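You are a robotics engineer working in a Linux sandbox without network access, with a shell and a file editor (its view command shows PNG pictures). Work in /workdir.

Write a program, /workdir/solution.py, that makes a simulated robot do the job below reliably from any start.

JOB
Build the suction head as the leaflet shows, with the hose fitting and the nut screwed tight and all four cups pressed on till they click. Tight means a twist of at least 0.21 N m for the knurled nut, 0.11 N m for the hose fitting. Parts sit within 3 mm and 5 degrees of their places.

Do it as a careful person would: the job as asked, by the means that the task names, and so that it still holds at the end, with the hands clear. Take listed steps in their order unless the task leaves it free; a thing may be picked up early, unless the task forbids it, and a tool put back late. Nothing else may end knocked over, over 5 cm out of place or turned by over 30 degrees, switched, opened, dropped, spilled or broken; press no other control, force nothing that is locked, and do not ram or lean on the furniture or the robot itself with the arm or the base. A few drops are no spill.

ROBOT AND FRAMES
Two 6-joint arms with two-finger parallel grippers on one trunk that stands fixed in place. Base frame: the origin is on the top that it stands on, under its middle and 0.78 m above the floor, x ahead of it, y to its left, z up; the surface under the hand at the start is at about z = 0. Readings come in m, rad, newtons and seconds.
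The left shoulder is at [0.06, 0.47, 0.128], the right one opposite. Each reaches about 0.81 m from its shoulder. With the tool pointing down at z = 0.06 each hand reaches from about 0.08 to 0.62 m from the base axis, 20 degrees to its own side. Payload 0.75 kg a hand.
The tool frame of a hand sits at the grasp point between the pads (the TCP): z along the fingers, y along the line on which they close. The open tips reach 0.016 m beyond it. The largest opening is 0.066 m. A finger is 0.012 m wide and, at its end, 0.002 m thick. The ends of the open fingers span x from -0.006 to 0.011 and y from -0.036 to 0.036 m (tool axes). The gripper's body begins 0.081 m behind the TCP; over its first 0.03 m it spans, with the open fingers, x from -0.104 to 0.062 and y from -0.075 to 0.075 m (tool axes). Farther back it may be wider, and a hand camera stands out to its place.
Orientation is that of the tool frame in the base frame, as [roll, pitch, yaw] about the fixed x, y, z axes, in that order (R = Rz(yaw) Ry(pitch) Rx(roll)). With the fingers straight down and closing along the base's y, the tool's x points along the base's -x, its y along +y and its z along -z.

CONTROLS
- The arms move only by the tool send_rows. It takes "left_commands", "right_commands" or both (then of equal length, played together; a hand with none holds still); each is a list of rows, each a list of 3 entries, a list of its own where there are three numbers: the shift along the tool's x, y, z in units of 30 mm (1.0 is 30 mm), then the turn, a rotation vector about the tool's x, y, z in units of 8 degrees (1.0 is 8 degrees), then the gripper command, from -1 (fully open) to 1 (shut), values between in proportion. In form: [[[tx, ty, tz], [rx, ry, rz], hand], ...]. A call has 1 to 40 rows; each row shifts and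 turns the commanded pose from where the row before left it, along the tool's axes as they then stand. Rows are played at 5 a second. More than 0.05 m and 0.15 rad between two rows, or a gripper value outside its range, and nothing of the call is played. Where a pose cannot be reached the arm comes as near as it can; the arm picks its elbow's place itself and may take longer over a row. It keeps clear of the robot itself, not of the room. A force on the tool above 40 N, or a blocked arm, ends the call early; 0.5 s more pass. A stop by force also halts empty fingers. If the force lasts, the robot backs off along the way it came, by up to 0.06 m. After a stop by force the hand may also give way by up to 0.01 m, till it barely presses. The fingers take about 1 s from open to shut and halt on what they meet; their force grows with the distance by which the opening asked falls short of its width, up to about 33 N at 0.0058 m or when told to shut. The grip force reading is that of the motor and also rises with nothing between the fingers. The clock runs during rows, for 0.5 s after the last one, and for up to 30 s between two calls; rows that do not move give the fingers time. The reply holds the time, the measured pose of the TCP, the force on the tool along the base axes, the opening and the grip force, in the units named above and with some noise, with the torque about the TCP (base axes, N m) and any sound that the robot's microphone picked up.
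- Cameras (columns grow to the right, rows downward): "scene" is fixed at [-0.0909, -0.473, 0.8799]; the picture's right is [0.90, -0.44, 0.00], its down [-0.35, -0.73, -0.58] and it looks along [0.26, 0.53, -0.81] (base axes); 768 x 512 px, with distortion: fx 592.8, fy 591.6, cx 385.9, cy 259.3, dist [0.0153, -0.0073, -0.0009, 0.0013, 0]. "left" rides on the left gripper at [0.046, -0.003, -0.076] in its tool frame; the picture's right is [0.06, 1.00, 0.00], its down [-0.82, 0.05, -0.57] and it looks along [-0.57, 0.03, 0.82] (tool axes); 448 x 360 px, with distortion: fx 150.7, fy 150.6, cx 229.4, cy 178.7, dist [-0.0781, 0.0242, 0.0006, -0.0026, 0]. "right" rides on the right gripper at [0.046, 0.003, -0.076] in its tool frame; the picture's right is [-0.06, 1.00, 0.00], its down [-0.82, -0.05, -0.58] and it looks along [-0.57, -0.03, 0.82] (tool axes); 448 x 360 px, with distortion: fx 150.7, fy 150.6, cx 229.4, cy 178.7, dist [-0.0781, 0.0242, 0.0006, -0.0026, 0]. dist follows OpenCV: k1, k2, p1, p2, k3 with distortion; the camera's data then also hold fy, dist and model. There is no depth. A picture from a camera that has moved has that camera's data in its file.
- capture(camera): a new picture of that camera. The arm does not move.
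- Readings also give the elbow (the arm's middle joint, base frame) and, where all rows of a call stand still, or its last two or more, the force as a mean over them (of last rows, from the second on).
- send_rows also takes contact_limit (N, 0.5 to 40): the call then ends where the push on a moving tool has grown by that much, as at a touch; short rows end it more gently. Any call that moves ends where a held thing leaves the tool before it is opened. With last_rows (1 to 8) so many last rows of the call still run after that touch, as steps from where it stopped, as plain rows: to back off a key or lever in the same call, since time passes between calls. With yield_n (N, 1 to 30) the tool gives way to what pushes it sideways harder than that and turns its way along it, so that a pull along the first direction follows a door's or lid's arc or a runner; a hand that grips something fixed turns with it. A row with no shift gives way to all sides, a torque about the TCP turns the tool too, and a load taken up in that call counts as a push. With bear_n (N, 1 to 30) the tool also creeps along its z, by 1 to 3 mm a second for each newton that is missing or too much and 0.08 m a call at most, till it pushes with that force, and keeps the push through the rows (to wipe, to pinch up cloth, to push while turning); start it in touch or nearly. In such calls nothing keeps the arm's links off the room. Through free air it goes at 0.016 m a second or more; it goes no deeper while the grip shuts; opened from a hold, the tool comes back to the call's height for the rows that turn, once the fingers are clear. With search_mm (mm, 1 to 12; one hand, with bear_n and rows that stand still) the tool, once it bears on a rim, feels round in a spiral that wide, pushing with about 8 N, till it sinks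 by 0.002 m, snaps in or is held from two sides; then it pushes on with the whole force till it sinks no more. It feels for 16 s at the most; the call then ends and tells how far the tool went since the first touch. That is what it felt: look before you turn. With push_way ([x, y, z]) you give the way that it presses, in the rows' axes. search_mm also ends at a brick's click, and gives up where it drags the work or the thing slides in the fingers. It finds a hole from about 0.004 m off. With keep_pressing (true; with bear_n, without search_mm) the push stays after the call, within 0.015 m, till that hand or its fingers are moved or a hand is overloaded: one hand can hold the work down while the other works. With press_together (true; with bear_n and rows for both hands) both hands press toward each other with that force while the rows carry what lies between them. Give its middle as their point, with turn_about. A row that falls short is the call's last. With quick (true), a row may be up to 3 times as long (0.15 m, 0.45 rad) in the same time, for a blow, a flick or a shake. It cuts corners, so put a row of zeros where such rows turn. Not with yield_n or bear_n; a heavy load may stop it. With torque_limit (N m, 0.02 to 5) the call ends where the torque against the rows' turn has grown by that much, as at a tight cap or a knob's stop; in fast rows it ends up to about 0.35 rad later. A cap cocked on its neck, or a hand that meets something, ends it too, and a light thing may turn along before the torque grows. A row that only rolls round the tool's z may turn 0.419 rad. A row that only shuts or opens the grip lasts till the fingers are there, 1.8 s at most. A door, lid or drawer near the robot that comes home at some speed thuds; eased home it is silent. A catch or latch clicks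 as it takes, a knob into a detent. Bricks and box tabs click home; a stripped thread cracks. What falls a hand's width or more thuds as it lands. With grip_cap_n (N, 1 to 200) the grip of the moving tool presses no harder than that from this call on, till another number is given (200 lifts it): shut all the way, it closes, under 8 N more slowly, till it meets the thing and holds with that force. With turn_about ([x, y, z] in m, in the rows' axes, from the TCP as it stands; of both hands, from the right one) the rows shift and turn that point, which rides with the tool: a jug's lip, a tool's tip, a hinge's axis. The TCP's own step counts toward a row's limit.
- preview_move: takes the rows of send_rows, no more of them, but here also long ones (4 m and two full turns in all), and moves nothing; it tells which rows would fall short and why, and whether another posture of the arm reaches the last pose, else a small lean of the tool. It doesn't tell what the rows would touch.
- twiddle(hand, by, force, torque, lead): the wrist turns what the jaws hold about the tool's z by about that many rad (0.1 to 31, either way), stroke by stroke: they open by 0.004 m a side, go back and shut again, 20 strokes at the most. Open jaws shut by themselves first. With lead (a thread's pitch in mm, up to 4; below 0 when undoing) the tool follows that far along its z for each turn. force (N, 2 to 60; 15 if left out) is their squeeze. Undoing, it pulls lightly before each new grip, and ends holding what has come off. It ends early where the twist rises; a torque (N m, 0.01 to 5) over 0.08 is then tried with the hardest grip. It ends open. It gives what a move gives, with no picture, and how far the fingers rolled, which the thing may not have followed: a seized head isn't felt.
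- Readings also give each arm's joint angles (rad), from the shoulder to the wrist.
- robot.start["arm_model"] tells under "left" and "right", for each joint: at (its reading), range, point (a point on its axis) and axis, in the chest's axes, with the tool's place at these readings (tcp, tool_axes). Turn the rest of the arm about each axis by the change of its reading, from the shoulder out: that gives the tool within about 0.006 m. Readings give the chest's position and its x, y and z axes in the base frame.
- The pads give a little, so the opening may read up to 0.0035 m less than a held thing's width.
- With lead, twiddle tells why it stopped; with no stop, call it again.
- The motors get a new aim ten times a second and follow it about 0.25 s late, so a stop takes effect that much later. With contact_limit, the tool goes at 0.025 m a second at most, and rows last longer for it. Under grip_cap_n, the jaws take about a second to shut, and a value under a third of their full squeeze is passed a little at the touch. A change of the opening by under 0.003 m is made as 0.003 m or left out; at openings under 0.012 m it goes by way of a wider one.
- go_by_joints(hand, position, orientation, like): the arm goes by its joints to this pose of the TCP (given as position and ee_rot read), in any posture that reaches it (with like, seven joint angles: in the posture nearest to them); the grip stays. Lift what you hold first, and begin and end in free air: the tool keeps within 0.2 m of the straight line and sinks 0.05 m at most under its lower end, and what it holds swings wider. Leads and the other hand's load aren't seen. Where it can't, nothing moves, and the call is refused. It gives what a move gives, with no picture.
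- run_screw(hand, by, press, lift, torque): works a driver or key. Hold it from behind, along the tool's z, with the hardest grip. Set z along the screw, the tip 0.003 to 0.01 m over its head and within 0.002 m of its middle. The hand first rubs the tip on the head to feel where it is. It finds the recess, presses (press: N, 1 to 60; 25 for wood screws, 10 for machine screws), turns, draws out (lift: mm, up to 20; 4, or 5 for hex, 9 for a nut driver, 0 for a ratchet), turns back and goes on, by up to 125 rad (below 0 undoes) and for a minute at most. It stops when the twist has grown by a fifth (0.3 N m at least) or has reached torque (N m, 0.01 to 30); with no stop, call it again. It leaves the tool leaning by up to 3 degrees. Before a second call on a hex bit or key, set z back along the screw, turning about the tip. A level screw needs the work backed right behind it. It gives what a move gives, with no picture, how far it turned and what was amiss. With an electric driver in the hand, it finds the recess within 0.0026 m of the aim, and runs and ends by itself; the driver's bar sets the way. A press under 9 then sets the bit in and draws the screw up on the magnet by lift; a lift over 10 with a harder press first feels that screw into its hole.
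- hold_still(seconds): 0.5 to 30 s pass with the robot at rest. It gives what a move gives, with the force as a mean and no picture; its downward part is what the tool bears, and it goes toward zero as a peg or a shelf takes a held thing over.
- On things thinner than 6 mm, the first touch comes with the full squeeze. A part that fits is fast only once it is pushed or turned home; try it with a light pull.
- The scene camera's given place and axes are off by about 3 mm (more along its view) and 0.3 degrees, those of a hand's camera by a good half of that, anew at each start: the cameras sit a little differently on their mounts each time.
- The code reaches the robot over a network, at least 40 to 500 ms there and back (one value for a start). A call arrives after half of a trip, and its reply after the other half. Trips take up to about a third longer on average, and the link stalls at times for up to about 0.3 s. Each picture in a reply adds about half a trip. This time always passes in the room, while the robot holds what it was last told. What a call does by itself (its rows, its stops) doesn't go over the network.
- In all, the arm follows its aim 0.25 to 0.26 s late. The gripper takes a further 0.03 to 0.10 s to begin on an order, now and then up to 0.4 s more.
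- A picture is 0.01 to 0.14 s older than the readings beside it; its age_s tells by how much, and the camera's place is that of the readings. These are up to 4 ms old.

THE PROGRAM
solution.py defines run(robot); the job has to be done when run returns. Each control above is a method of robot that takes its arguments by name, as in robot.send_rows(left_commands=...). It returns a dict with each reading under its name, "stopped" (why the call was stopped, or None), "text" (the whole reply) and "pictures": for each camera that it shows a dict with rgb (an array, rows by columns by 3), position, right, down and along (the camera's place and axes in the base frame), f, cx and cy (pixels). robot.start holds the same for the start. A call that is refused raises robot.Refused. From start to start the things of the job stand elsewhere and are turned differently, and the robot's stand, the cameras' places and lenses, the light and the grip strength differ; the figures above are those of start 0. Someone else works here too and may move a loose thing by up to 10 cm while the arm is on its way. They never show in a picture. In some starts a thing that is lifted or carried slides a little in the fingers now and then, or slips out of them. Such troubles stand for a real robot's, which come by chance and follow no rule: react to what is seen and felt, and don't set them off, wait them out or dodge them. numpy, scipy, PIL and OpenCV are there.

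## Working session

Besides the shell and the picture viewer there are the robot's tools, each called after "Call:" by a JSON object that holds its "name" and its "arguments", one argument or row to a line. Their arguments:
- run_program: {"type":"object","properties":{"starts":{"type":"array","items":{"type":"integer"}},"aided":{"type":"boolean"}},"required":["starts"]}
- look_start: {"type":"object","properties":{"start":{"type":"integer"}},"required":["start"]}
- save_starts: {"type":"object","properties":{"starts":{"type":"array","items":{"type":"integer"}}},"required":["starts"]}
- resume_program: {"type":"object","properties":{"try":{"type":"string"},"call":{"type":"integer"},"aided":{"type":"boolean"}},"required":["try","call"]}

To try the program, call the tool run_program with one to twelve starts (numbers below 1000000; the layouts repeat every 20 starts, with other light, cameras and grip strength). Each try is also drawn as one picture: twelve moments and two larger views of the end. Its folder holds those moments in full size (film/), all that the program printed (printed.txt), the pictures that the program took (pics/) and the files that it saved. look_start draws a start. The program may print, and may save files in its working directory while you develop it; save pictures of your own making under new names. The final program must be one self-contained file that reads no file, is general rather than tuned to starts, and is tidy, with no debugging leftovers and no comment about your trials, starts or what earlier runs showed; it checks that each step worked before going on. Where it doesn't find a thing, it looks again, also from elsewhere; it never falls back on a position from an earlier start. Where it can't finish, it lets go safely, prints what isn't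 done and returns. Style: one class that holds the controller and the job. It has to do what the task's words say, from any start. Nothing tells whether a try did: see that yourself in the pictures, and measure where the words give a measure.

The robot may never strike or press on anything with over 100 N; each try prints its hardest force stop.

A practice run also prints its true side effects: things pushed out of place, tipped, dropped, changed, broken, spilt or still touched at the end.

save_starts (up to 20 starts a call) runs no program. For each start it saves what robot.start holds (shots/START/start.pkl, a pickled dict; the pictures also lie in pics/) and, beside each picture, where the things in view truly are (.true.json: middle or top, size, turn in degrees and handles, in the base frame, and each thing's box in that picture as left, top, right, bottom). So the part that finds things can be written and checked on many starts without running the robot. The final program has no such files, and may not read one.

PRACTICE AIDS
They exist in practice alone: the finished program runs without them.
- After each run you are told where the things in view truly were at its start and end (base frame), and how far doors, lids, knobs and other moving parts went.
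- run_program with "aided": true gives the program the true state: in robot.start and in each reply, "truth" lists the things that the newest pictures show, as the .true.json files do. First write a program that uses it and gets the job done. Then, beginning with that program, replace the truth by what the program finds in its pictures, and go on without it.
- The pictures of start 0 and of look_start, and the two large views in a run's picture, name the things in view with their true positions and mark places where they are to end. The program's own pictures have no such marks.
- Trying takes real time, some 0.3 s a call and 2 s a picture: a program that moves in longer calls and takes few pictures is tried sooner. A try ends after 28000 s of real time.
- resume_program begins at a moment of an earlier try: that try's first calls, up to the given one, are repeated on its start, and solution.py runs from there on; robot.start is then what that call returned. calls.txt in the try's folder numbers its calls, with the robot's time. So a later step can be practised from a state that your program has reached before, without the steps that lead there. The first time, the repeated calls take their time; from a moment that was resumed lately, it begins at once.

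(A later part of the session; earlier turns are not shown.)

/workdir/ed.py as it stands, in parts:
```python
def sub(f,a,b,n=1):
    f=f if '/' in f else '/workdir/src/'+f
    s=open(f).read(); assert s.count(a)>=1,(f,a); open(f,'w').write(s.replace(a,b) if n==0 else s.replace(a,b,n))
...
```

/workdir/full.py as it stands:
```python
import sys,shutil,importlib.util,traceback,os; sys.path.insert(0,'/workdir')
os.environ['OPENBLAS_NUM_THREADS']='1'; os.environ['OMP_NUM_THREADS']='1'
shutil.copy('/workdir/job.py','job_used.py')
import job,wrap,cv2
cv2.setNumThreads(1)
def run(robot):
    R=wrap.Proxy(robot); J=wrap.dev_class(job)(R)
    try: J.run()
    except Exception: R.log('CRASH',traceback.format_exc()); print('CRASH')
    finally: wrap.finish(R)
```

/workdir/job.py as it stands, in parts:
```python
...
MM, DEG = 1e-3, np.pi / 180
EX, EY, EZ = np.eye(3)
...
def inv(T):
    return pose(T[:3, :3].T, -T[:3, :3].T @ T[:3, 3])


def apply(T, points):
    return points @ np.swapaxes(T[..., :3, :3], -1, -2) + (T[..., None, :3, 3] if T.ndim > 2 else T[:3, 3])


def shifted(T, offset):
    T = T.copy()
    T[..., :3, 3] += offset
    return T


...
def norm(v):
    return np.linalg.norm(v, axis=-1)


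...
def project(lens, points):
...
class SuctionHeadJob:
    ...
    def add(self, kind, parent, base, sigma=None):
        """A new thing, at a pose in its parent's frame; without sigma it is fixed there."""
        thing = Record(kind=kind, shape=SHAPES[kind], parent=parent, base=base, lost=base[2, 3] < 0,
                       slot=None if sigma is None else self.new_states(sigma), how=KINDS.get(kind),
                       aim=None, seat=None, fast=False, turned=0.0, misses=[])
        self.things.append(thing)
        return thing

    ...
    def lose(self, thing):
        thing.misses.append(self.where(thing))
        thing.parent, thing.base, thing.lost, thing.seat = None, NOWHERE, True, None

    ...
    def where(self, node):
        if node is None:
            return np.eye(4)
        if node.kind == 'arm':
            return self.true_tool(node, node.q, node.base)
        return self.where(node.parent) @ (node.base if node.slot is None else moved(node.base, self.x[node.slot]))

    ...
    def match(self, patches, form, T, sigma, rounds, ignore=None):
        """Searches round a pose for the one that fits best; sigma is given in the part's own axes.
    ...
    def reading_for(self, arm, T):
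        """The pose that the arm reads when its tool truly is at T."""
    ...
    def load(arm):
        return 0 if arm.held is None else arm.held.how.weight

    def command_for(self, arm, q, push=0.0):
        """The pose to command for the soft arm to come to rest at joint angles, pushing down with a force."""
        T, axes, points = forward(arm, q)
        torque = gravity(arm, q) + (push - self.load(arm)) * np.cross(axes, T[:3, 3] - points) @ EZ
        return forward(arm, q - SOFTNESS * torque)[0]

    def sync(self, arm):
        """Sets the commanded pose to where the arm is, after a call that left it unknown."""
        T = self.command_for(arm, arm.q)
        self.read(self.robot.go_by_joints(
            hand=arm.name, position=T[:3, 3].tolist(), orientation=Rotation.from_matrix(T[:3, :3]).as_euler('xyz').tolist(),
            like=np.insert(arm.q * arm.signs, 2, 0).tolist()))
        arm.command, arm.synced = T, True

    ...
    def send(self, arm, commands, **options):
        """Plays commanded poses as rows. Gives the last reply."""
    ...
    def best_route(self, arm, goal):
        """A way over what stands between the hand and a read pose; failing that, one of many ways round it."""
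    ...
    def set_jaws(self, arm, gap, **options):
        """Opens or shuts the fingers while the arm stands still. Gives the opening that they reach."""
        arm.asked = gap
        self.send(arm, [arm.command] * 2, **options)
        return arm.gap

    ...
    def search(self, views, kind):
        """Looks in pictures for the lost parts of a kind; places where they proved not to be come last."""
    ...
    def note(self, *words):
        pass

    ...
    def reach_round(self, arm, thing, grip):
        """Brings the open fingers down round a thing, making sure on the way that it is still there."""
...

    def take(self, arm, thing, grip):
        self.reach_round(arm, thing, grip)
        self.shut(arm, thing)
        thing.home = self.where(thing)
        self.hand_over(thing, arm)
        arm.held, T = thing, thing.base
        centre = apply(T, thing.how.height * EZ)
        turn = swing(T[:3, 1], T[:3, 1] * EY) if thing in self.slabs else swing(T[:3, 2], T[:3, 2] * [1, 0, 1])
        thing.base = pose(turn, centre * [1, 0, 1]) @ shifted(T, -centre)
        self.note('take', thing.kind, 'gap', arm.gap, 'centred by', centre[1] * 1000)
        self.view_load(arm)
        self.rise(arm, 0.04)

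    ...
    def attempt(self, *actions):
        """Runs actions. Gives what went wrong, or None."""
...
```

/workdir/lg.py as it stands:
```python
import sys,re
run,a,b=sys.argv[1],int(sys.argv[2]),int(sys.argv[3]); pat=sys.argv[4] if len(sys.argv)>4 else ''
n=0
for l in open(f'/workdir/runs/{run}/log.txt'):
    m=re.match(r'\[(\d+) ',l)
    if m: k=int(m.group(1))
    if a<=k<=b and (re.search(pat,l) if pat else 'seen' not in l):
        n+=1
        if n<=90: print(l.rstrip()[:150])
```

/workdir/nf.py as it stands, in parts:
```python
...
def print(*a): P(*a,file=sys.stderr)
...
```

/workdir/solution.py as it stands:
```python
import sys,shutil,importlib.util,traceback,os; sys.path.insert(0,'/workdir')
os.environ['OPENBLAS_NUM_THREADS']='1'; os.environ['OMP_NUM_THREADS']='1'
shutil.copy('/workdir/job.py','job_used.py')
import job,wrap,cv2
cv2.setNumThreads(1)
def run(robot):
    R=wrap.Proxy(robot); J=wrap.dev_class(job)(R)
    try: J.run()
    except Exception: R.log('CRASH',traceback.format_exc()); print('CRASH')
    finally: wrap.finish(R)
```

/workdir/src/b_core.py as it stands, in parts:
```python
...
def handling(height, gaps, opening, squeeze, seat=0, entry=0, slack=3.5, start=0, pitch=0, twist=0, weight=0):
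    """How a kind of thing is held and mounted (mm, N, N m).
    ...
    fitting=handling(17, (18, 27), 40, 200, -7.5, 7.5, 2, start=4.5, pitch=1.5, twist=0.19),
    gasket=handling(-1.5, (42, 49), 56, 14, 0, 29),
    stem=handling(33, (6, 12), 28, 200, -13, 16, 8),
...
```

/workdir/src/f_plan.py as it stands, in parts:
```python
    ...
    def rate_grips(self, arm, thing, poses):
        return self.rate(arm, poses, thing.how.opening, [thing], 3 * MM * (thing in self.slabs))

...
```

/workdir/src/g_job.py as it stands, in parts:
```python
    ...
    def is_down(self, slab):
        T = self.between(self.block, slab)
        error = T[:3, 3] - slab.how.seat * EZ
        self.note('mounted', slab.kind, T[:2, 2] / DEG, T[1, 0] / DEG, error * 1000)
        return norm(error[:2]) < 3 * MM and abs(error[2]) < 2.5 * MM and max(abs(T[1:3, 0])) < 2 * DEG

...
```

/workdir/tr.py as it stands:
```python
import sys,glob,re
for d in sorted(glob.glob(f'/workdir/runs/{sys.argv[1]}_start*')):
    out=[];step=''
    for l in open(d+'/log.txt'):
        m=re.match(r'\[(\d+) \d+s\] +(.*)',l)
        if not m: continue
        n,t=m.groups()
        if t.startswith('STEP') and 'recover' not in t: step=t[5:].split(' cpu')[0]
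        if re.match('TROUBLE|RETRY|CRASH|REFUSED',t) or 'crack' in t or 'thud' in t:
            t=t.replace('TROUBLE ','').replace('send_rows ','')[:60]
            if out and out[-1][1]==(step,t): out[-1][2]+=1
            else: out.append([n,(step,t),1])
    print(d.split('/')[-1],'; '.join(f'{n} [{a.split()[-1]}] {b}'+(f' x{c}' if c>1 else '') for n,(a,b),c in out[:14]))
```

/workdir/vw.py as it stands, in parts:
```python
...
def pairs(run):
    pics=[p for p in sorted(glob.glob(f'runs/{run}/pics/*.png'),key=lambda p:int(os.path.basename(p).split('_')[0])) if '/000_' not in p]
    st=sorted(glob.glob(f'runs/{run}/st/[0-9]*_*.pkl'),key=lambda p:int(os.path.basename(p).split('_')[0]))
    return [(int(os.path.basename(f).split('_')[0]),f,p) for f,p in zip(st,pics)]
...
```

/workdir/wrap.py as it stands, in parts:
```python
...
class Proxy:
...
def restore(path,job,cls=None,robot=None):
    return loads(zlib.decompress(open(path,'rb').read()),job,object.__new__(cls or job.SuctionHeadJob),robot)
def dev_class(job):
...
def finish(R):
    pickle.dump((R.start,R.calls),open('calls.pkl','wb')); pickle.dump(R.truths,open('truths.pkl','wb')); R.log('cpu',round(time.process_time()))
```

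```bash
cd /workdir; python3 lg.py 034_start87 395 432 | grep -v "send_rows  " | cut -c1-130;  python3 lg.py 034_start78 222 262 "inspect|move|drag|fetch|TROUBLE|route|take" | cut -c1-130; python3 lg.py 034_start85 415 460 "load|line|shake|sunk|RETRY" | cut -c1-130; grep -h "mounted" runs/034*/log.txt | cut -d']' -f2- | sed 's/mounted//' | tr '\n' ';' | cut -c1-1500
```

```text
[395 693s]    load plate [ 4.2  0.2 18.6] [-0.3 -0.2]
[398 698s]    shows stem 0 -0.0 [-0.1 -0.1 -0. ]
[398 698s]    shows stem 170 0.36 [ 0.9  0.4 -1. ]
[398 698s]    shows stem 394 0.61 [ 1.1 -0.5  0.3]
[398 698s]    shows stem 210 0.56 [-0.4 -1.9 -1. ]
[398 698s]    load plate [ 3.9 -0.1 19.4] [ 0.5 -0.3]
[400 700s]    load plate [ 3.8 -0.1 19. ] [ 0.3 -0.4]
[403 704s]    load plate [ 4.  -0.1 19. ] [ 0.4 -0.3]
[405 708s] line up plate [-0.2 -0.1  0.2] [-0.3 -0.1 -1. ]
[416 731s] shake 0 from 1.55 to -0.11 [-0.4 -0.2  7.9]
[416 731s] sunk plate -0.11 0.0
[420 736s] mounted plate [-0.3 -0.3] 0.2 [-3.1 -0.6  1.2]
[420 736s] TROUBLE the plate is not down
[421 737s] STEP recover cpu 36
[429 752s] mounted plate [-0.2 -0.4] 0.23 [-1.9 -0.6  1.5]
[429 752s] make sure plate True True
[430 754s] STEP put on the nut cpu 36
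[229 455s] route 10 2.14
[231 462s] inspect stem 506 0.61 [148.9  53.1  13.1] [ 0.2 -0.2  1.4] 100
[231 462s] TROUBLE the stem cannot be brought to its place
[239 478s] route 11 1.72
[241 484s] inspect stem 535 0.63 [149.3  52.7  13.7] [ 0.4 -0.1  0.6] 98
[241 484s] move stem right 2.91 100.0 [ 286.1 -166.8   15.2]
[252 509s] take stem gap 0.0086 centred by -0.28
[416 838s]    load stem 0.62 turn -2.0 [-0.3  0.2 -0.2]
[419 843s]    load stem 0.61 turn -3.5 [-0.8  0.2 -1.9]
[421 848s] line up stem [-0.1  0.1 -0.3] [-0.8  0.  -1. ]
[424 857s] shake 0 from 14.0 to 13.44 [-83.    2.4   0.4]
[425 862s] shake 1 from 13.44 to 13.29 [-84.    1.3   0.3]
[426 867s] shake 2 from 13.29 to 12.55 [-83.8   1.3  -0.4]
[427 872s] shake 3 from 12.55 to 12.25 [-84.1   0.9  -0.7]
[427 872s] sunk stem 12.25 0.0
[427 872s] RETRY stem 12.25
[430 876s]    load stem 0.61 turn -5.1 [-2.9  0.2 -1.5]
[433 880s]    load stem 0.61 turn -5.3 [-3.   0.2 -1.5]
[435 885s] line up stem [ 0.  -0.1 -0. ] [ 0.  -0.5 -0.2]
[438 894s] shake 0 from 15.31 to 14.83 [-85.1   0.    1.8]
[439 899s] shake 1 from 14.83 to 18.31 [-83.6   0.9   5.3]
[440 904s] shake 2 from 18.31 to 17.33 [-84.5   1.    4.3]
[441 909s] shake 3 from 17.33 to 15.98 [-83.9  -0.2   3. ]
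[441 909s] sunk stem 15.98 0.0
[441 909s] RETRY stem 15.98
[444 912s]    load stem 0.48 turn -7.8 [-4.6  0.2 -1.6]
[447 917s]    load stem 0.48 turn -6.1 [-4.9  0.1  0.7]
[449 922s] line up stem [ 0.3 -0.   0.1] [-0.6 -0.9 -1.5]
[453 933s] shake 0 from 14.65 to 14.47 [-84.8   0.5   1.5]
[454 938s] shake 1 from 14.47 to 10.41 [-84.6   0.4  -2.6]
[458 949s] shake 0 from 3.8 to 1.39 [-84.1   1.1 -11.6]
[460 956s] shake 0 from 1.39 to -0.13 [-84.1   1.4 -13.1]
[460 956s] sunk stem -0.13 0.0
  gasket [0.1 0.3] 0.07918290612361716 [-1.3  0.7  1.5];  plate [ 0.5 -0. ] 0.18 [ 0.9 -0.1 -0. ];  gasket [-0.1 -0.5] 0.25 [-1.8  0.6  1.4];  plate [0.5 0.3] 0.22 [-0.7  0.6 -0.2];  gasket [0.3 0. ] 0.32 [-0.8 -0.3  0.9];  plate [-0.1  0.4] -0.05146909909838255 [ 1.2  0.7 -0. ];  gasket [ 0.2 -0.3] 0.42 [-0.1 -0.1  0.1];  plate [ 0.3 -0.4] 0.18 [ 0.5  0.4 -1. ];  gasket [ 0.1 -0.4] 0.2 [-0.9 -0.1  0.6];  plate [ 0.6 -0.1] -0.06351177163956456 [-0.1 -0.2 -0.1];  gasket [-0.1  0.3] 0.25 [-0.8 -0.1  0.8];  plate [-0.2  0.2] -0.08202939817926864 [-0.8  0.1  0.4];  gasket [0.2 0.2] -0.42 [0.5 0.6 0.6];  plate [-0.2 -0.4] 0.13 [-0.9  0.5 -0.3];  gasket [-0.4  0. ] -0.29 [-1.2 -0.1 -0.2];  plate [-0.3 -0.3] 0.2 [-3.1 -0.6  1.2];  plate [-0.2 -0.4] 0.23 [-1.9 -0.6  1.5];  gasket [ 0.  -0.5] -0.13 [-0.4  0.7  1.3];  plate [ 0.3 -0.3] -0.09674941556834628 [ 0.6 -0.7 -0.2];  gasket [0.1 0.3] -0.07183705983494927 [-1.  -0.   0.7];  plate [-0.4  0.1] 0.31 [-1.  -0.4 -0.5];  gasket [-0.1  0.1] 0.14 [0.1 1.  0.5];  plate [-0.2  0.5] -0.33 [ 1.9 -0.7  0.9];  gasket [-0.  -0.2] 0.21 [-0.   0.2  0.6];  plate [-0.4  0.4] -0.34 [-1.  -0.1  0.4];
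```

```bash
cd /workdir; python3 - <<'EOF'
from ed import *
sub('f_plan.py',"[thing], 3 * MM * (thing in self.slabs))","[thing], (3 if thing in self.slabs else 1.5) * MM)")
sub('g_job.py',"norm(error[:2]) < 3 * MM and","norm(error[:2]) < 6 * MM and")
sub('b_core.py',"gasket=handling(-1.5,","gasket=handling(-2,")
EOF
cat > g8.py <<'EOF'
import pickle,glob,re,numpy as np,sys
for d in sorted(glob.glob(f'runs/{sys.argv[1]}_start*')):
    try: start,calls=pickle.load(open(d+'/calls.pkl','rb'))
    except Exception: continue
    C={c[0]:c for c in calls}; takes=[(int(m[1]),m[2]) for m in (re.match(r'\[(\d+) .* take (\w+)',l) for l in open(d+'/log.txt')) if m]
    out=[]
    for n,k,kw,r in calls:
        if 'left the tool' in (r.get('stopped') or ''):
            h='left' if 'left_commands' in kw else 'right'; i=max([j for j,t in enumerate(takes) if t[0]<n] or [-1])
            if i<0: continue
            p0=np.array(C[takes[i][0]][3][h+'_position']); dp=(np.array(r[h+'_position'])-p0)*1000
            out.append(f"take#{i} {takes[i][1]} +{n-takes[i][0]} dt {r['clock']-C[takes[i][0]][3]['clock']:.0f}s d {dp.round()}")
    if out: print(d[5:],len(takes),'; '.join(out))
EOF
python3 g8.py '0[23]?'
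```

```text
029_start48 17 take#1 fitting +2 dt 3s d [-3.  0. 45.]
030_start61 14 take#2 gasket +2 dt 3s d [-3.  3. 35.]
030_start64 14 take#12 stem +2 dt 2s d [-0.  3. 37.]
030_start66 8 take#7 plate +3 dt 6s d [-182.   96.   85.]
033_start71 21 take#1 fitting +3 dt 4s d [ -6. -24.  81.]; take#4 gasket +2 dt 3s d [-1.  0. 41.]; take#5 gasket +2 dt 3s d [-3.  2. 19.]
033_start74 19 take#4 gasket +3 dt 6s d [-142.  -55.   77.]
034_start77 16 take#0 fitting +2 dt 2s d [-1. -2. 44.]; take#4 gasket +2 dt 2s d [-1.  2. 37.]
034_start85 14 take#2 fitting +125 dt 274s d [ 138. -436. -207.]
034_start96 21 take#0 fitting +2 dt 3s d [-2. -3. 36.]; take#2 fitting +2 dt 3s d [-0. -4. 41.]; take#4 fitting +2 dt 3s d [-2. -1. 42.]
```

```bash
cd /workdir; python3 - <<'EOF'
from ed import *
sub('f_plan.py',"""    def take(self, arm, thing, grip):
        self.reach_round(arm, thing, grip)
""","""    def take(self, arm, thing, grip):
        \"\"\"Grips a thing and lifts it. The thin gasket is taken a little deeper at each new attempt.\"\"\"
        self.reach_round(arm, thing, shifted(grip, -EZ * MM * min(thing.attempts, 2) * (thing is self.gasket)))
        thing.attempts += 1
""")
sub('b_core.py',"turned=0.0, misses=[])","turned=0.0, attempts=0, misses=[])")
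EOF
./build.sh; cat > inj.py <<'EOF'
import sys,shutil,traceback,os,re; sys.path.insert(0,'/workdir')
os.environ['OPENBLAS_NUM_THREADS']='1'; os.environ['OMP_NUM_THREADS']='1'
shutil.copy('/workdir/job.py','job_used.py')
import job,wrap,cv2,numpy as np
cv2.setNumThreads(1)
K=int(re.search(r'start(\d+)',os.getcwd()).group(1)); rng=np.random.default_rng(K)
todo=dict(block=1,gasket=1,plate=1); todo[['stem','nut','cup'][K%3]]=1
class Inj(wrap.dev_class(job)):
    def travel(s,arm,T):
        th=arm.held
        if th is not None and todo.get(th.kind,0)>0:
            todo[th.kind]-=1
            if not arm.synced: s.sync(arm)
            path=s.best_route(arm,s.reading_for(arm,T)); f=rng.uniform(.25,.95); k=max(1,int(f*len(path)))
            s.send(arm,[s.command_for(arm,q) for q in path[1:k+1]]); arm.parked=False
            s.note('INJECT',th.kind,f,s.where(th)[:3,3]*1000); arm.held=None
            s.set_jaws(arm,min(arm.gap+.012,job.OPEN)); s.set_jaws(arm,0); s.lose(th)
            raise RuntimeError(f'the {th.kind} was dropped on purpose')
        return super().travel(arm,T)
def run(robot):
    R=wrap.Proxy(robot); J=Inj(R)
    try: J.run()
    except Exception: R.log('CRASH',traceback.format_exc()); print('CRASH')
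    finally: wrap.finish(R)
EOF
cp inj.py solution.py; python3 dry.py 1 "range(6,9)" 2>&1 | tail -3 | cut -c1-200; du -sh runs; rm -rf runs/01* runs/02[0-8]*
```

```text
6 ok 6s moves 3 drags 0 routes 5 slips 0  
7 ok 7s moves 7 drags 0 routes 6 slips 0  
8 ok 8s moves 8 drags 0 routes 7 slips 0  
2.0G	runs
```

Call:
{"name": "run_program", "arguments": {
  "starts": [100,101,103,105,107,108,110,116,118]
}}

```text
start 100: the program ran to its end; ended at 2162 s after 1237 calls; force stops 0; side effects: none; picture: runs/038_start100/film.png
truly, at the start (base frame, m): manifold block middle [0.228, -0.022, 0.037], turned -90.0 degrees; fibre gasket middle [0.363, 0.148, 0.016], turned -90.0 degrees; clamp plate middle [0.364, -0.102, 0.018], turned -90.0 degrees; cup stem middle [0.155, 0.266, 0.012], turned -152.0 degrees; cup stem middle [0.29, 0.349, 0.034], turned -143.0 degrees; cup stem middle [0.164, -0.005, 0.034], turned -14.0 degrees; cup stem middle [0.294, -0.024, 0.034], turned -139.0 degrees; bellows cup middle [0.307, 0.083, 0.019], turned 64.0 degrees; bellows cup middle [0.171, -0.293, 0.019], turned 78.0 degrees; bellows cup middle [0.305, -0.191, 0.019], turned -17.0 degrees; bellows cup middle [0.207, -0.175, 0.019], turned 96.0 degrees; knurled nut middle [0.276, 0.286, 0.016], turned -76.0 degrees; hose fitting middle [0.297, -0.293, 0.017], turned -164.0 degrees; suction kit board middle [0.288, 0.023, 0.012], turned -90.0 degrees; letter r middle [0.591, -0.254, 0.072], turned -101.0 degrees; suction head leaflet middle [0.525, 0.225, 0.133], turned -90.0 degrees
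truly, at the end (base frame, m): manifold block middle [0.225, -0.024, 0.037], turned -89.0 degrees; fibre gasket middle [0.224, -0.008, 0.04], turned -89.0 degrees; clamp plate middle [0.295, -0.055, 0.01], turned -91.0 degrees; cup stem middle [0.223, 0.036, 0.053], turned 147.0 degrees; cup stem middle [0.223, 0.075, 0.053], turned 170.0 degrees; cup stem middle [0.222, -0.089, 0.058], turned 147.0 degrees; cup stem middle [0.321, -0.254, 0.014], turned -48.0 degrees; bellows cup middle [0.307, 0.084, 0.019], turned 64.0 degrees; bellows cup middle [0.171, -0.292, 0.019], turned 78.0 degrees; bellows cup middle [0.305, -0.19, 0.019], turned -17.0 degrees; bellows cup middle [0.207, -0.174, 0.019], turned 96.0 degrees; knurled nut middle [0.276, 0.287, 0.016], turned -76.0 degrees; hose fitting middle [0.227, -0.131, 0.047], turned 31.0 degrees; suction head leaflet middle [0.525, 0.225, 0.133], turned -90.0 degrees; letter w middle [0.609, -0.384, 0.072], turned -101.0 degrees; letter a middle [0.59, -0.314, 0.072], turned -11.0 degrees
Not done: put in the stems, lay on the clamp plate, put on the nut, tighten the nut, put on the cups, press on the cups. Last trouble: the right hand met something.

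start 101: the program ran to its end; ended at 4119 s after 2569 calls; force stops 0; side effects: none; picture: runs/038_start101/film.png
truly, at the start (base frame, m): manifold block middle [0.281, -0.002, 0.037], turned -116.0 degrees; fibre gasket middle [0.417, 0.107, 0.016], turned -90.0 degrees; clamp plate middle [0.417, -0.143, 0.018], turned -90.0 degrees; cup stem middle [0.297, 0.295, 0.034], turned -4.0 degrees; cup stem middle [0.351, 0.352, 0.008], turned 163.0 degrees; cup stem middle [0.332, 0.212, 0.034], turned 57.0 degrees; cup stem middle [0.247, 0.32, 0.028], turned 17.0 degrees; bellows cup middle [0.291, -0.257, 0.019], turned 177.0 degrees; bellows cup middle [0.305, -0.323, 0.019], turned 60.0 degrees; bellows cup middle [0.457, -0.31, 0.019], turned 83.0 degrees; bellows cup middle [0.235, -0.371, 0.012], turned -173.0 degrees; knurled nut middle [0.434, 0.248, 0.016], turned 61.0 degrees; hose fitting middle [0.204, -0.195, 0.014], turned -171.0 degrees; suction kit board middle [0.342, -0.018, 0.012], turned -90.0 degrees; suction head leaflet middle [0.575, 0.175, 0.133], turned -90.0 degrees; letter m middle [0.561, -0.088, 0.03], turned -98.0 degrees
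truly, at the end (base frame, m): manifold block middle [0.28, -0.003, 0.037], turned -116.0 degrees; fibre gasket middle [0.286, 0.01, 0.045], turned -115.0 degrees; clamp plate middle [0.37, -0.057, 0.016], turned -107.0 degrees; cup stem middle [0.26, -0.021, 0.061], turned -37.0 degrees; cup stem middle [0.311, 0.087, 0.06], turned -12.0 degrees; cup stem middle [0.243, -0.056, 0.061], turned 28.0 degrees; cup stem middle [0.294, 0.051, 0.06], turned 40.0 degrees; bellows cup middle [0.291, -0.258, 0.019], turned 177.0 degrees; bellows cup middle [0.305, -0.324, 0.019], turned 60.0 degrees; bellows cup middle [0.457, -0.311, 0.019], turned 83.0 degrees; bellows cup middle [0.235, -0.371, 0.012], turned -173.0 degrees; knurled nut middle [0.434, 0.247, 0.016], turned 61.0 degrees; hose fitting middle [0.234, -0.1, 0.047], turned -145.0 degrees; letter a middle [0.64, -0.364, 0.072], turned -11.0 degrees; letter w middle [0.659, -0.434, 0.072], turned -101.0 degrees; letter r middle [0.641, -0.304, 0.072], turned -101.0 degrees
Not done: put in the stems, lay on the clamp plate, put on the nut, tighten the nut, put on the cups, press on the cups. Last trouble: the stem was not found.

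start 103: the program ran to its end; ended at 1165 s after 692 calls; force stops 11, the hardest at 118 N; side effects: none; picture: runs/038_start103/film.png
truly, at the start (base frame, m): manifold block middle [0.232, -0.013, 0.037], turned -90.0 degrees; fibre gasket middle [0.367, 0.157, 0.016], turned -90.0 degrees; clamp plate middle [0.367, -0.093, 0.018], turned -90.0 degrees; cup stem middle [0.305, 0.164, 0.034], turned -84.0 degrees; cup stem middle [0.153, 0.15, 0.028], turned 13.0 degrees; cup stem middle [0.299, 0.354, 0.034], turned 119.0 degrees; cup stem middle [0.249, 0.349, 0.034], turned -97.0 degrees; bellows cup middle [0.185, -0.294, 0.019], turned 39.0 degrees; bellows cup middle [0.383, -0.295, 0.019], turned 39.0 degrees; bellows cup middle [0.286, -0.181, 0.019], turned -112.0 degrees; bellows cup middle [0.3, -0.105, 0.019], turned -33.0 degrees; knurled nut middle [0.169, 0.096, 0.016], turned 79.0 degrees; hose fitting middle [0.358, -0.227, 0.017], turned 145.0 degrees; suction kit board middle [0.292, 0.032, 0.012], turned -90.0 degrees; suction head leaflet middle [0.525, 0.225, 0.133], turned -90.0 degrees; letter m middle [0.511, -0.038, 0.03], turned -98.0 degrees
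truly, at the end (base frame, m): manifold block middle [0.231, -0.014, 0.037], turned -91.0 degrees; fibre gasket middle [0.231, 0.001, 0.04], turned -90.0 degrees; clamp plate middle [0.328, -0.077, 0.016], turned -90.0 degrees; cup stem middle [0.231, -0.043, 0.053], turned 148.0 degrees; cup stem middle [0.23, -0.083, 0.053], turned 8.0 degrees; cup stem middle [0.225, 0.078, 0.06], turned 78.0 degrees; cup stem middle [0.231, 0.045, 0.053], turned -166.0 degrees; bellows cup middle [0.185, -0.294, 0.019], turned 39.0 degrees; bellows cup middle [0.383, -0.295, 0.019], turned 39.0 degrees; bellows cup middle [0.286, -0.181, 0.019], turned -112.0 degrees; bellows cup middle [0.293, -0.109, 0.019], turned -36.0 degrees; knurled nut middle [0.169, 0.096, 0.016], turned 79.0 degrees; hose fitting middle [0.23, -0.121, 0.047], turned 29.0 degrees; suction head leaflet middle [0.525, 0.225, 0.133], turned -90.0 degrees; letter w middle [0.609, -0.384, 0.072], turned -101.0 degrees; letter a middle [0.59, -0.314, 0.072], turned -11.0 degrees
Not done: put in the stems, lay on the clamp plate, put on the nut, tighten the nut, put on the cups, press on the cups. Last trouble: a place cannot be looked at.

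start 105: the program ran to its end; ended at 5220 s after 2930 calls; force stops 0; side effects: none; picture: runs/038_start105/film.png
truly, at the start (base frame, m): manifold block middle [0.217, -0.044, 0.035], turned 19.0 degrees; fibre gasket middle [0.41, 0.044, 0.016], turned -90.0 degrees; clamp plate middle [0.411, -0.206, 0.018], turned -90.0 degrees; cup stem middle [0.224, 0.159, 0.034], turned 96.0 degrees; cup stem middle [0.222, 0.059, 0.034], turned -114.0 degrees; cup stem middle [0.431, 0.18, 0.034], turned -67.0 degrees; cup stem middle [0.357, 0.207, 0.034], turned 146.0 degrees; bellows cup middle [0.354, -0.293, 0.019], turned 135.0 degrees; bellows cup middle [0.3, -0.223, 0.019], turned 150.0 degrees; bellows cup middle [0.399, -0.367, 0.019], turned 12.0 degrees; bellows cup middle [0.233, -0.228, 0.019], turned 10.0 degrees; knurled nut middle [0.324, 0.125, 0.016], turned 33.0 degrees; hose fitting middle [0.447, -0.395, 0.017], turned -86.0 degrees; suction kit board middle [0.335, -0.082, 0.012], turned -90.0 degrees; suction head leaflet middle [0.575, 0.125, 0.133], turned -90.0 degrees; letter m middle [0.561, -0.138, 0.03], turned -98.0 degrees
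truly, at the end (base frame, m): manifold block middle [0.313, -0.026, 0.037], turned -90.0 degrees; fibre gasket middle [0.312, -0.01, 0.045], turned -88.0 degrees; clamp plate middle [0.381, -0.088, 0.018], turned -89.0 degrees; cup stem middle [0.303, -0.055, 0.061], turned 100.0 degrees; cup stem middle [0.303, -0.09, 0.061], turned -123.0 degrees; cup stem middle [0.301, 0.034, 0.059], turned -38.0 degrees; cup stem middle [0.3, 0.076, 0.059], turned 79.0 degrees; bellows cup middle [0.354, -0.293, 0.019], turned 135.0 degrees; bellows cup middle [0.3, -0.223, 0.019], turned 150.0 degrees; bellows cup middle [0.399, -0.367, 0.019], turned 12.0 degrees; bellows cup middle [0.233, -0.228, 0.019], turned 10.0 degrees; knurled nut middle [0.32, 0.142, 0.016], turned 65.0 degrees; hose fitting middle [0.313, -0.133, 0.047], turned 20.0 degrees; letter a middle [0.64, -0.414, 0.072], turned -11.0 degrees; letter w middle [0.659, -0.484, 0.072], turned -101.0 degrees; letter r middle [0.641, -0.354, 0.072], turned -101.0 degrees
Not done: put in the stems, lay on the clamp plate, put on the nut, tighten the nut, put on the cups, press on the cups. Last trouble: the stem was not found.

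start 107: the program ran to its end; ended at 1886 s after 1134 calls; force stops 6, the hardest at 40 N; side effects: none; picture: runs/038_start107/film.png
truly, at the start (base frame, m): manifold block middle [0.169, 0.014, 0.035], turned 117.0 degrees; fibre gasket middle [0.367, 0.107, 0.016], turned -90.0 degrees; clamp plate middle [0.367, -0.143, 0.018], turned -90.0 degrees; cup stem middle [0.296, 0.058, 0.034], turned 176.0 degrees; cup stem middle [0.296, -0.106, 0.034], turned -39.0 degrees; cup stem middle [0.373, 0.267, 0.034], turned -41.0 degrees; cup stem middle [0.278, 0.163, 0.034], turned 143.0 degrees; bellows cup middle [0.183, -0.284, 0.019], turned -14.0 degrees; bellows cup middle [0.448, -0.332, 0.012], turned 68.0 degrees; bellows cup middle [0.234, -0.22, 0.019], turned -95.0 degrees; bellows cup middle [0.294, -0.031, 0.019], turned -147.0 degrees; knurled nut middle [0.298, 0.221, 0.016], turned -84.0 degrees; hose fitting middle [0.244, -0.149, 0.017], turned -59.0 degrees; suction head leaflet middle [0.525, 0.175, 0.133], turned -90.0 degrees; suction kit board middle [0.292, -0.018, 0.012], turned -90.0 degrees; letter m middle [0.511, -0.088, 0.03], turned -98.0 degrees
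truly, at the end (base frame, m): manifold block middle [0.275, 0.014, 0.037], turned 80.0 degrees; fibre gasket middle [0.272, -0.001, 0.04], turned -100.0 degrees; clamp plate middle [0.155, -0.055, 0.009], turned -89.0 degrees; cup stem middle [0.264, -0.044, 0.053], turned 127.0 degrees; cup stem middle [0.258, -0.084, 0.053], turned -31.0 degrees; cup stem middle [0.28, 0.042, 0.053], turned -112.0 degrees; cup stem middle [0.287, 0.082, 0.053], turned 132.0 degrees; bellows cup middle [0.183, -0.284, 0.019], turned -14.0 degrees; bellows cup middle [0.448, -0.332, 0.012], turned 68.0 degrees; bellows cup middle [0.234, -0.22, 0.019], turned -95.0 degrees; bellows cup middle [0.317, -0.241, 0.018], turned -10.0 degrees; knurled nut middle [0.3, 0.219, 0.016], turned -85.0 degrees; hose fitting middle [0.293, 0.119, 0.047], turned -40.0 degrees; letter a middle [0.59, -0.364, 0.072], turned -11.0 degrees; letter w middle [0.609, -0.434, 0.072], turned -101.0 degrees; suction head leaflet middle [0.525, 0.175, 0.133], turned -90.0 degrees
Not done: lay the block ready, lay on the clamp plate, put on the nut, tighten the nut, put on the cups, press on the cups. Last trouble: the block has no good place.

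start 108: the program ran to its end; ended at 4035 s after 2247 calls; force stops 0; side effects: none; picture: runs/038_start108/film.png
truly, at the start (base frame, m): manifold block middle [0.158, -0.194, 0.035], turned -87.0 degrees; fibre gasket middle [0.367, 0.057, 0.016], turned -90.0 degrees; clamp plate middle [0.367, -0.193, 0.018], turned -90.0 degrees; cup stem middle [0.374, 0.302, 0.008], turned -44.0 degrees; cup stem middle [0.312, -0.091, 0.034], turned -10.0 degrees; cup stem middle [0.384, 0.195, 0.034], turned -9.0 degrees; cup stem middle [0.246, 0.239, 0.034], turned -66.0 degrees; bellows cup middle [0.393, -0.358, 0.019], turned 117.0 degrees; bellows cup middle [0.322, -0.324, 0.019], turned -7.0 degrees; bellows cup middle [0.192, -0.002, 0.019], turned 45.0 degrees; bellows cup middle [0.315, -0.386, 0.019], turned 51.0 degrees; knurled nut middle [0.31, 0.147, 0.016], turned 113.0 degrees; hose fitting middle [0.217, -0.41, 0.011], turned -113.0 degrees; suction kit board middle [0.292, -0.068, 0.012], turned -90.0 degrees; suction head leaflet middle [0.525, 0.125, 0.133], turned -90.0 degrees; letter m middle [0.511, -0.138, 0.03], turned -98.0 degrees
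truly, at the end (base frame, m): manifold block middle [0.158, -0.194, 0.035], turned -87.0 degrees; fibre gasket middle [0.367, 0.057, 0.016], turned -90.0 degrees; clamp plate middle [0.367, -0.193, 0.018], turned -90.0 degrees; cup stem middle [0.374, 0.302, 0.008], turned -44.0 degrees; cup stem middle [0.312, -0.091, 0.034], turned -10.0 degrees; cup stem middle [0.384, 0.195, 0.034], turned -9.0 degrees; cup stem middle [0.246, 0.239, 0.034], turned -66.0 degrees; bellows cup middle [0.393, -0.358, 0.019], turned 117.0 degrees; bellows cup middle [0.322, -0.324, 0.019], turned -7.0 degrees; bellows cup middle [0.192, -0.002, 0.019], turned 45.0 degrees; bellows cup middle [0.315, -0.386, 0.019], turned 51.0 degrees; knurled nut middle [0.295, 0.065, 0.016], turned 116.0 degrees; hose fitting middle [0.217, -0.41, 0.011], turned -113.0 degrees; letter a middle [0.59, -0.414, 0.072], turned -11.0 degrees; letter w middle [0.609, -0.484, 0.072], turned -101.0 degrees; letter r middle [0.591, -0.354, 0.072], turned -101.0 degrees
Not done: lay the block ready, put in the hose fitting, tighten the hose fitting, lay on the gasket, put in the stems, lay on the clamp plate, put on the nut, tighten the nut, put on the cups, press on the cups. Last trouble: the block was not found.

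start 110: the program ran to its end; ended at 2800 s after 1539 calls; force stops 0; side effects: none; picture: runs/038_start110/film.png
truly, at the start (base frame, m): manifold block middle [0.232, -0.063, 0.037], turned -90.0 degrees; fibre gasket middle [0.367, 0.107, 0.016], turned -90.0 degrees; clamp plate middle [0.367, -0.143, 0.018], turned -90.0 degrees; cup stem middle [0.124, 0.124, 0.008], turned -95.0 degrees; cup stem middle [0.152, 0.176, 0.028], turned 28.0 degrees; cup stem middle [0.31, -0.046, 0.034], turned 155.0 degrees; cup stem middle [0.262, 0.131, 0.034], turned 144.0 degrees; bellows cup middle [0.146, -0.043, 0.012], turned 113.0 degrees; bellows cup middle [0.17, -0.137, 0.019], turned 36.0 degrees; bellows cup middle [0.302, -0.103, 0.019], turned 50.0 degrees; bellows cup middle [0.212, -0.303, 0.019], turned -132.0 degrees; knurled nut middle [0.321, 0.306, 0.016], turned 104.0 degrees; hose fitting middle [0.364, -0.347, 0.017], turned -74.0 degrees; suction kit board middle [0.292, -0.018, 0.012], turned -90.0 degrees; suction head leaflet middle [0.525, 0.175, 0.133], turned -90.0 degrees; letter m middle [0.511, -0.088, 0.03], turned -98.0 degrees
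truly, at the end (base frame, m): manifold block middle [0.233, -0.07, 0.037], turned -92.0 degrees; fibre gasket middle [0.233, -0.056, 0.04], turned -92.0 degrees; clamp plate middle [0.294, -0.174, 0.01], turned -88.0 degrees; cup stem middle [0.236, 0.029, 0.053], turned -61.0 degrees; cup stem middle [0.235, -0.011, 0.053], turned 32.0 degrees; cup stem middle [0.179, 0.083, 0.014], turned 67.0 degrees; cup stem middle [0.232, -0.1, 0.053], turned 122.0 degrees; bellows cup middle [0.132, -0.037, 0.012], turned 113.0 degrees; bellows cup middle [0.143, -0.137, 0.013], turned 80.0 degrees; bellows cup middle [0.379, -0.102, 0.019], turned 130.0 degrees; bellows cup middle [0.215, -0.305, 0.019], turned -131.0 degrees; knurled nut middle [0.323, 0.305, 0.016], turned 104.0 degrees; hose fitting middle [0.23, -0.177, 0.047], turned 30.0 degrees; letter a middle [0.59, -0.364, 0.072], turned -11.0 degrees; letter w middle [0.609, -0.434, 0.072], turned -101.0 degrees; letter r middle [0.591, -0.304, 0.072], turned -101.0 degrees
Not done: put in the stems, lay on the clamp plate, put on the nut, tighten the nut, put on the cups, press on the cups. Last trouble: the left hand met something.

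start 116: the program ran to its end; ended at 764 s after 446 calls; force stops 0; side effects: none; picture: runs/038_start116/film.png
truly, at the start (base frame, m): manifold block middle [0.282, -0.113, 0.037], turned -90.0 degrees; fibre gasket middle [0.417, 0.057, 0.016], turned -90.0 degrees; clamp plate middle [0.417, -0.193, 0.018], turned -90.0 degrees; cup stem middle [0.229, 0.203, 0.034], turned -113.0 degrees; cup stem middle [0.351, -0.094, 0.034], turned 82.0 degrees; cup stem middle [0.348, 0.082, 0.034], turned 82.0 degrees; cup stem middle [0.348, 0.247, 0.034], turned 45.0 degrees; bellows cup middle [0.485, -0.404, 0.012], turned 108.0 degrees; bellows cup middle [0.353, -0.316, 0.019], turned 174.0 degrees; bellows cup middle [0.347, -0.232, 0.019], turned 176.0 degrees; bellows cup middle [0.416, -0.351, 0.019], turned 24.0 degrees; knurled nut middle [0.28, 0.247, 0.016], turned 27.0 degrees; hose fitting middle [0.485, -0.283, 0.011], turned -31.0 degrees; suction head leaflet middle [0.575, 0.125, 0.133], turned -90.0 degrees; suction kit board middle [0.342, -0.068, 0.012], turned -90.0 degrees; letter m middle [0.561, -0.138, 0.03], turned -98.0 degrees
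truly, at the end (base frame, m): manifold block middle [0.281, -0.113, 0.037], turned -90.0 degrees; fibre gasket middle [0.387, 0.037, 0.014], turned -90.0 degrees; clamp plate middle [0.417, -0.193, 0.018], turned -90.0 degrees; cup stem middle [0.229, 0.203, 0.034], turned -113.0 degrees; cup stem middle [0.298, -0.322, 0.034], turned 59.0 degrees; cup stem middle [0.387, 0.201, 0.034], turned 71.0 degrees; cup stem middle [0.348, 0.247, 0.034], turned 45.0 degrees; bellows cup middle [0.485, -0.404, 0.012], turned 108.0 degrees; bellows cup middle [0.353, -0.316, 0.019], turned 174.0 degrees; bellows cup middle [0.331, -0.369, 0.019], turned 172.0 degrees; bellows cup middle [0.416, -0.351, 0.019], turned 24.0 degrees; knurled nut middle [0.28, 0.247, 0.016], turned 27.0 degrees; hose fitting middle [0.281, -0.22, 0.047], turned -155.0 degrees; letter a middle [0.64, -0.414, 0.072], turned -11.0 degrees; letter w middle [0.659, -0.484, 0.072], turned -101.0 degrees; letter r middle [0.641, -0.354, 0.072], turned -101.0 degrees
Not done: lay the block ready, lay on the gasket, put in the stems, lay on the clamp plate, put on the nut, tighten the nut, put on the cups, press on the cups. Last trouble: the block has no good place.

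start 118: the program ran to its end; ended at 1318 s after 651 calls; force stops 1, the hardest at 40 N; side effects: none; picture: runs/038_start118/film.png
truly, at the start (base frame, m): manifold block middle [0.193, -0.082, 0.035], turned -26.0 degrees; fibre gasket middle [0.367, 0.057, 0.016], turned -90.0 degrees; clamp plate middle [0.367, -0.193, 0.018], turned -90.0 degrees; cup stem middle [0.302, 0.255, 0.034], turned 89.0 degrees; cup stem middle [0.187, 0.208, 0.034], turned 127.0 degrees; cup stem middle [0.122, 0.051, 0.008], turned 92.0 degrees; cup stem middle [0.227, -0.186, 0.034], turned 64.0 degrees; bellows cup middle [0.324, -0.354, 0.019], turned -157.0 degrees; bellows cup middle [0.19, -0.381, 0.019], turned 135.0 degrees; bellows cup middle [0.194, -0.285, 0.019], turned -78.0 degrees; bellows cup middle [0.402, -0.328, 0.019], turned 148.0 degrees; knurled nut middle [0.347, 0.253, 0.016], turned 43.0 degrees; hose fitting middle [0.292, -0.191, 0.017], turned 20.0 degrees; letter r middle [0.591, -0.354, 0.072], turned -101.0 degrees; letter a middle [0.59, -0.414, 0.072], turned -11.0 degrees; capital letter s middle [0.642, -0.368, 0.072], turned -105.0 degrees
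truly, at the end (base frame, m): manifold block middle [0.197, -0.084, 0.037], turned -90.0 degrees; fibre gasket middle [0.197, -0.069, 0.04], turned -90.0 degrees; clamp plate middle [0.325, -0.132, 0.015], turned -88.0 degrees; cup stem middle [0.197, 0.015, 0.053], turned 108.0 degrees; cup stem middle [0.198, -0.025, 0.053], turned 171.0 degrees; cup stem middle [0.197, -0.113, 0.053], turned -132.0 degrees; cup stem middle [0.139, -0.134, 0.008], turned 151.0 degrees; bellows cup middle [0.324, -0.354, 0.019], turned -157.0 degrees; bellows cup middle [0.19, -0.381, 0.019], turned 135.0 degrees; bellows cup middle [0.194, -0.285, 0.019], turned -78.0 degrees; bellows cup middle [0.402, -0.328, 0.019], turned 149.0 degrees; knurled nut middle [0.347, 0.253, 0.016], turned 43.0 degrees; hose fitting middle [0.197, -0.191, 0.047], turned 150.0 degrees; letter a middle [0.59, -0.414, 0.072], turned -11.0 degrees; letter w middle [0.609, -0.484, 0.072], turned -101.0 degrees; letter r middle [0.591, -0.354, 0.072], turned -101.0 degrees
Not done: lay the block ready, lay on the clamp plate, put on the nut, tighten the nut, put on the cups, press on the cups. Last trouble: the block has no good place.
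```

```bash
cd /workdir; cp full.py solution.py; python3 tr.py 038 | cut -c1-620; grep -H INJECT runs/038*/log.txt | sed 's/runs.038_start//; s/.log.txt//' | cut -c1-90
```

```text
038_start100 145 [gasket] the gasket was dropped on purpose; 471 [plate] the plate was dropped on purpose; 496 [plate] the plate is not in the fingers (0.0075); 518 [plate] the plate slipped out of the fingers; 599 [plate] the block is not where it was; 649 [plate] the stem is not where it was; 745 [stems] the right hand met something x13
038_start101 146 [gasket] the gasket was dropped on purpose; 377 [plate] the plate was dropped on purpose; 404 [plate] the plate slipped out of the fingers; 429 [plate] the stem is not where it was; 632 [stems] the stem was not found x13
038_start103 47 [fitting] the right hand met something; 166 [gasket] the gasket was dropped on purpose; 469 [plate] the plate was dropped on purpose; 495 [plate] the plate slipped out of the fingers; 520 [plate] the stem is not where it was; 595 [stems] the left arm was stopped on its way x12; 689 [stems] a place cannot be looked at
038_start105 49 [ready] the block was dropped on purpose; 199 [gasket] the gasket was dropped on purpose; 496 [gasket] the gasket cannot be brought to its place; 629 [stems]  {'heard': 'thud'}; 630 [stems] the stem was dropped on purpose; 839 [plate] the plate was dropped on purpose; 866 [plate] the plate slipped out of the fingers; 891 [plate] the block is not where it was x4; 1035 [plate] the stem is not where it was; 1233 [stems] the stem was not found x6; 2125 [stems] the stem is not in the fingers (0.0); 2274 [stems] the stem was not found x5
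038_start107 77 [ready] the block was dropped on purpose; 236 [gasket] the gasket was dropped on purpose; 456 [gasket] the gasket cannot be brought to its place; 485 [gasket] the left hand met something; 622 [gasket] the cup was dropped on purpose; 883 [plate] the plate was dropped on purpose; 935 [plate] the plate cannot be brought to its place x2; 1024 [ready] the block has no good place x12
038_start108 197 [ready] the block was not found x13
038_start110 87 [fitting] RETRY fitting 3.37; 160 [gasket] the gasket was dropped on purpose; 318 [stems] RETRY stem 14.69; 337 [stems] RETRY stem 10.78; 351 [stems] RETRY stem 13.42; 352 [stems] the stem does not go on; 487 [plate] the plate was dropped on purpose; 513 [plate] the plate slipped out of the fingers; 552 [plate] the stem is not where it was; 760 [stems] the stem was not found x2; 984 [plate] the stem is not where it was; 1108 [stems] the left hand met something x3; 1243 [stems] RETRY stem 14.9; 1257 [stems] RETRY stem 15.01
038_start116 171 [gasket]  {'heard': 'thud'}; 172 [gasket] the gasket was dropped on purpose; 274 [gasket] the gasket cannot be brought to its place; 303 [ready] the cup was dropped on purpose; 336 [ready] the block has no good place x12
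038_start118 48 [ready] the block was dropped on purpose; 171 [gasket] the gasket was dropped on purpose; 418 [plate]  {'heard': 'thud'}; 419 [plate] the plate was dropped on purpose; 457 [plate] the plate cannot be brought to its place x2; 540 [ready] the block has no good place x12
100:[143 282s] INJECT gasket 0.83 [182.5  -4.8 106.1]
100:[469 844s] INJECT plate 0.67 [280.3 -48.3  89.8]
101:[144 274s] INJECT gasket 0.91 [234.2  29.   85.7]
101:[375 647s] INJECT plate 0.5 [359.8 -59.9  84.7]
103:[164 322s] INJECT gasket 0.47 [318.  111.7 104.7]
103:[467 787s] INJECT plate 0.41 [329.9 -74.2  92.8]
105:[47 98s] INJECT block 0.7 [282.3 -14.1 129.4]
105:[197 386s] INJECT gasket 0.94 [258.3 -10.6  82.7]
105:[628 1141s] INJECT stem 0.32 [219.6  24.9 112.6]
105:[837 1492s] INJECT plate 0.6 [333.3 -86.6 109.7]
107:[75 139s] INJECT block 0.7 [163.7  25.1  78.7]
107:[234 424s] INJECT gasket 0.58 [255.4  13.8 111.2]
107:[620 1002s] INJECT cup 0.6 [ 323.9 -123.1   47.2]
107:[881 1402s] INJECT plate 0.76 [196.3 -51.3  99.7]
110:[158 327s] INJECT gasket 0.9 [179.8 -50.6 112.1]
110:[485 898s] INJECT plate 0.61 [280.1 -88.8  97.2]
116:[170 319s] INJECT gasket 0.37 [389.8  36.8 100.5]
116:[301 518s] INJECT cup 0.86 [ 334.6 -367.1   67.6]
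118:[46 102s] INJECT block 0.9 [269.    2.5  94.6]
118:[169 374s] INJECT gasket 0.91 [224.   -2.6  85.4]
118:[417 843s] INJECT plate 0.44 [ 329.5 -128.8  109.4]
```

```bash
cd /workdir; cat > sc.py <<'EOF'
"""sc.py run:n ... : crops of the first scene picture after call n"""
import sys,vw,job,wrap,cv2,numpy as np
from job import *
ims=[]
for a in sys.argv[1:]:
    run,n=a.split(':'); n=int(n)
    m,f,p=[x for x in vw.pairs(run) if x[0]>=n and 'scene' in x[1]][0]
    J=wrap.restore(f,job); im=cv2.imread(p); C=J.where(J.scene); c=project(J.scene.lens,apply(inv(C),np.array([.28,-.03,.02]))); 
    k=530/ (J.scene.lens.fx*.55/norm(C[:3,3]-[.28,-.03,0])); M=np.array([[k,0,265-k*c[0]],[0,k,165-k*c[1]]])
    im=cv2.warpAffine(im,M,(530,330),flags=cv2.INTER_CUBIC); cv2.putText(im,f'{run[-3:]}:{m}',(3,16),0,.6,(0,255,0),2); ims.append(im)
while len(ims)%3: ims.append(ims[0]*0)
cv2.imwrite('v/sc.png',np.vstack([np.hstack(ims[i:i+3]) for i in range(0,len(ims),3)]))
EOF
python3 sc.py $(grep -H "INJECT \(gasket\|plate\)" runs/038*/log.txt | sed 's/runs.\(038_start[0-9]*\).log.txt:.\([0-9]*\) .*/\1:\2/')
```

```text
(no output)
```

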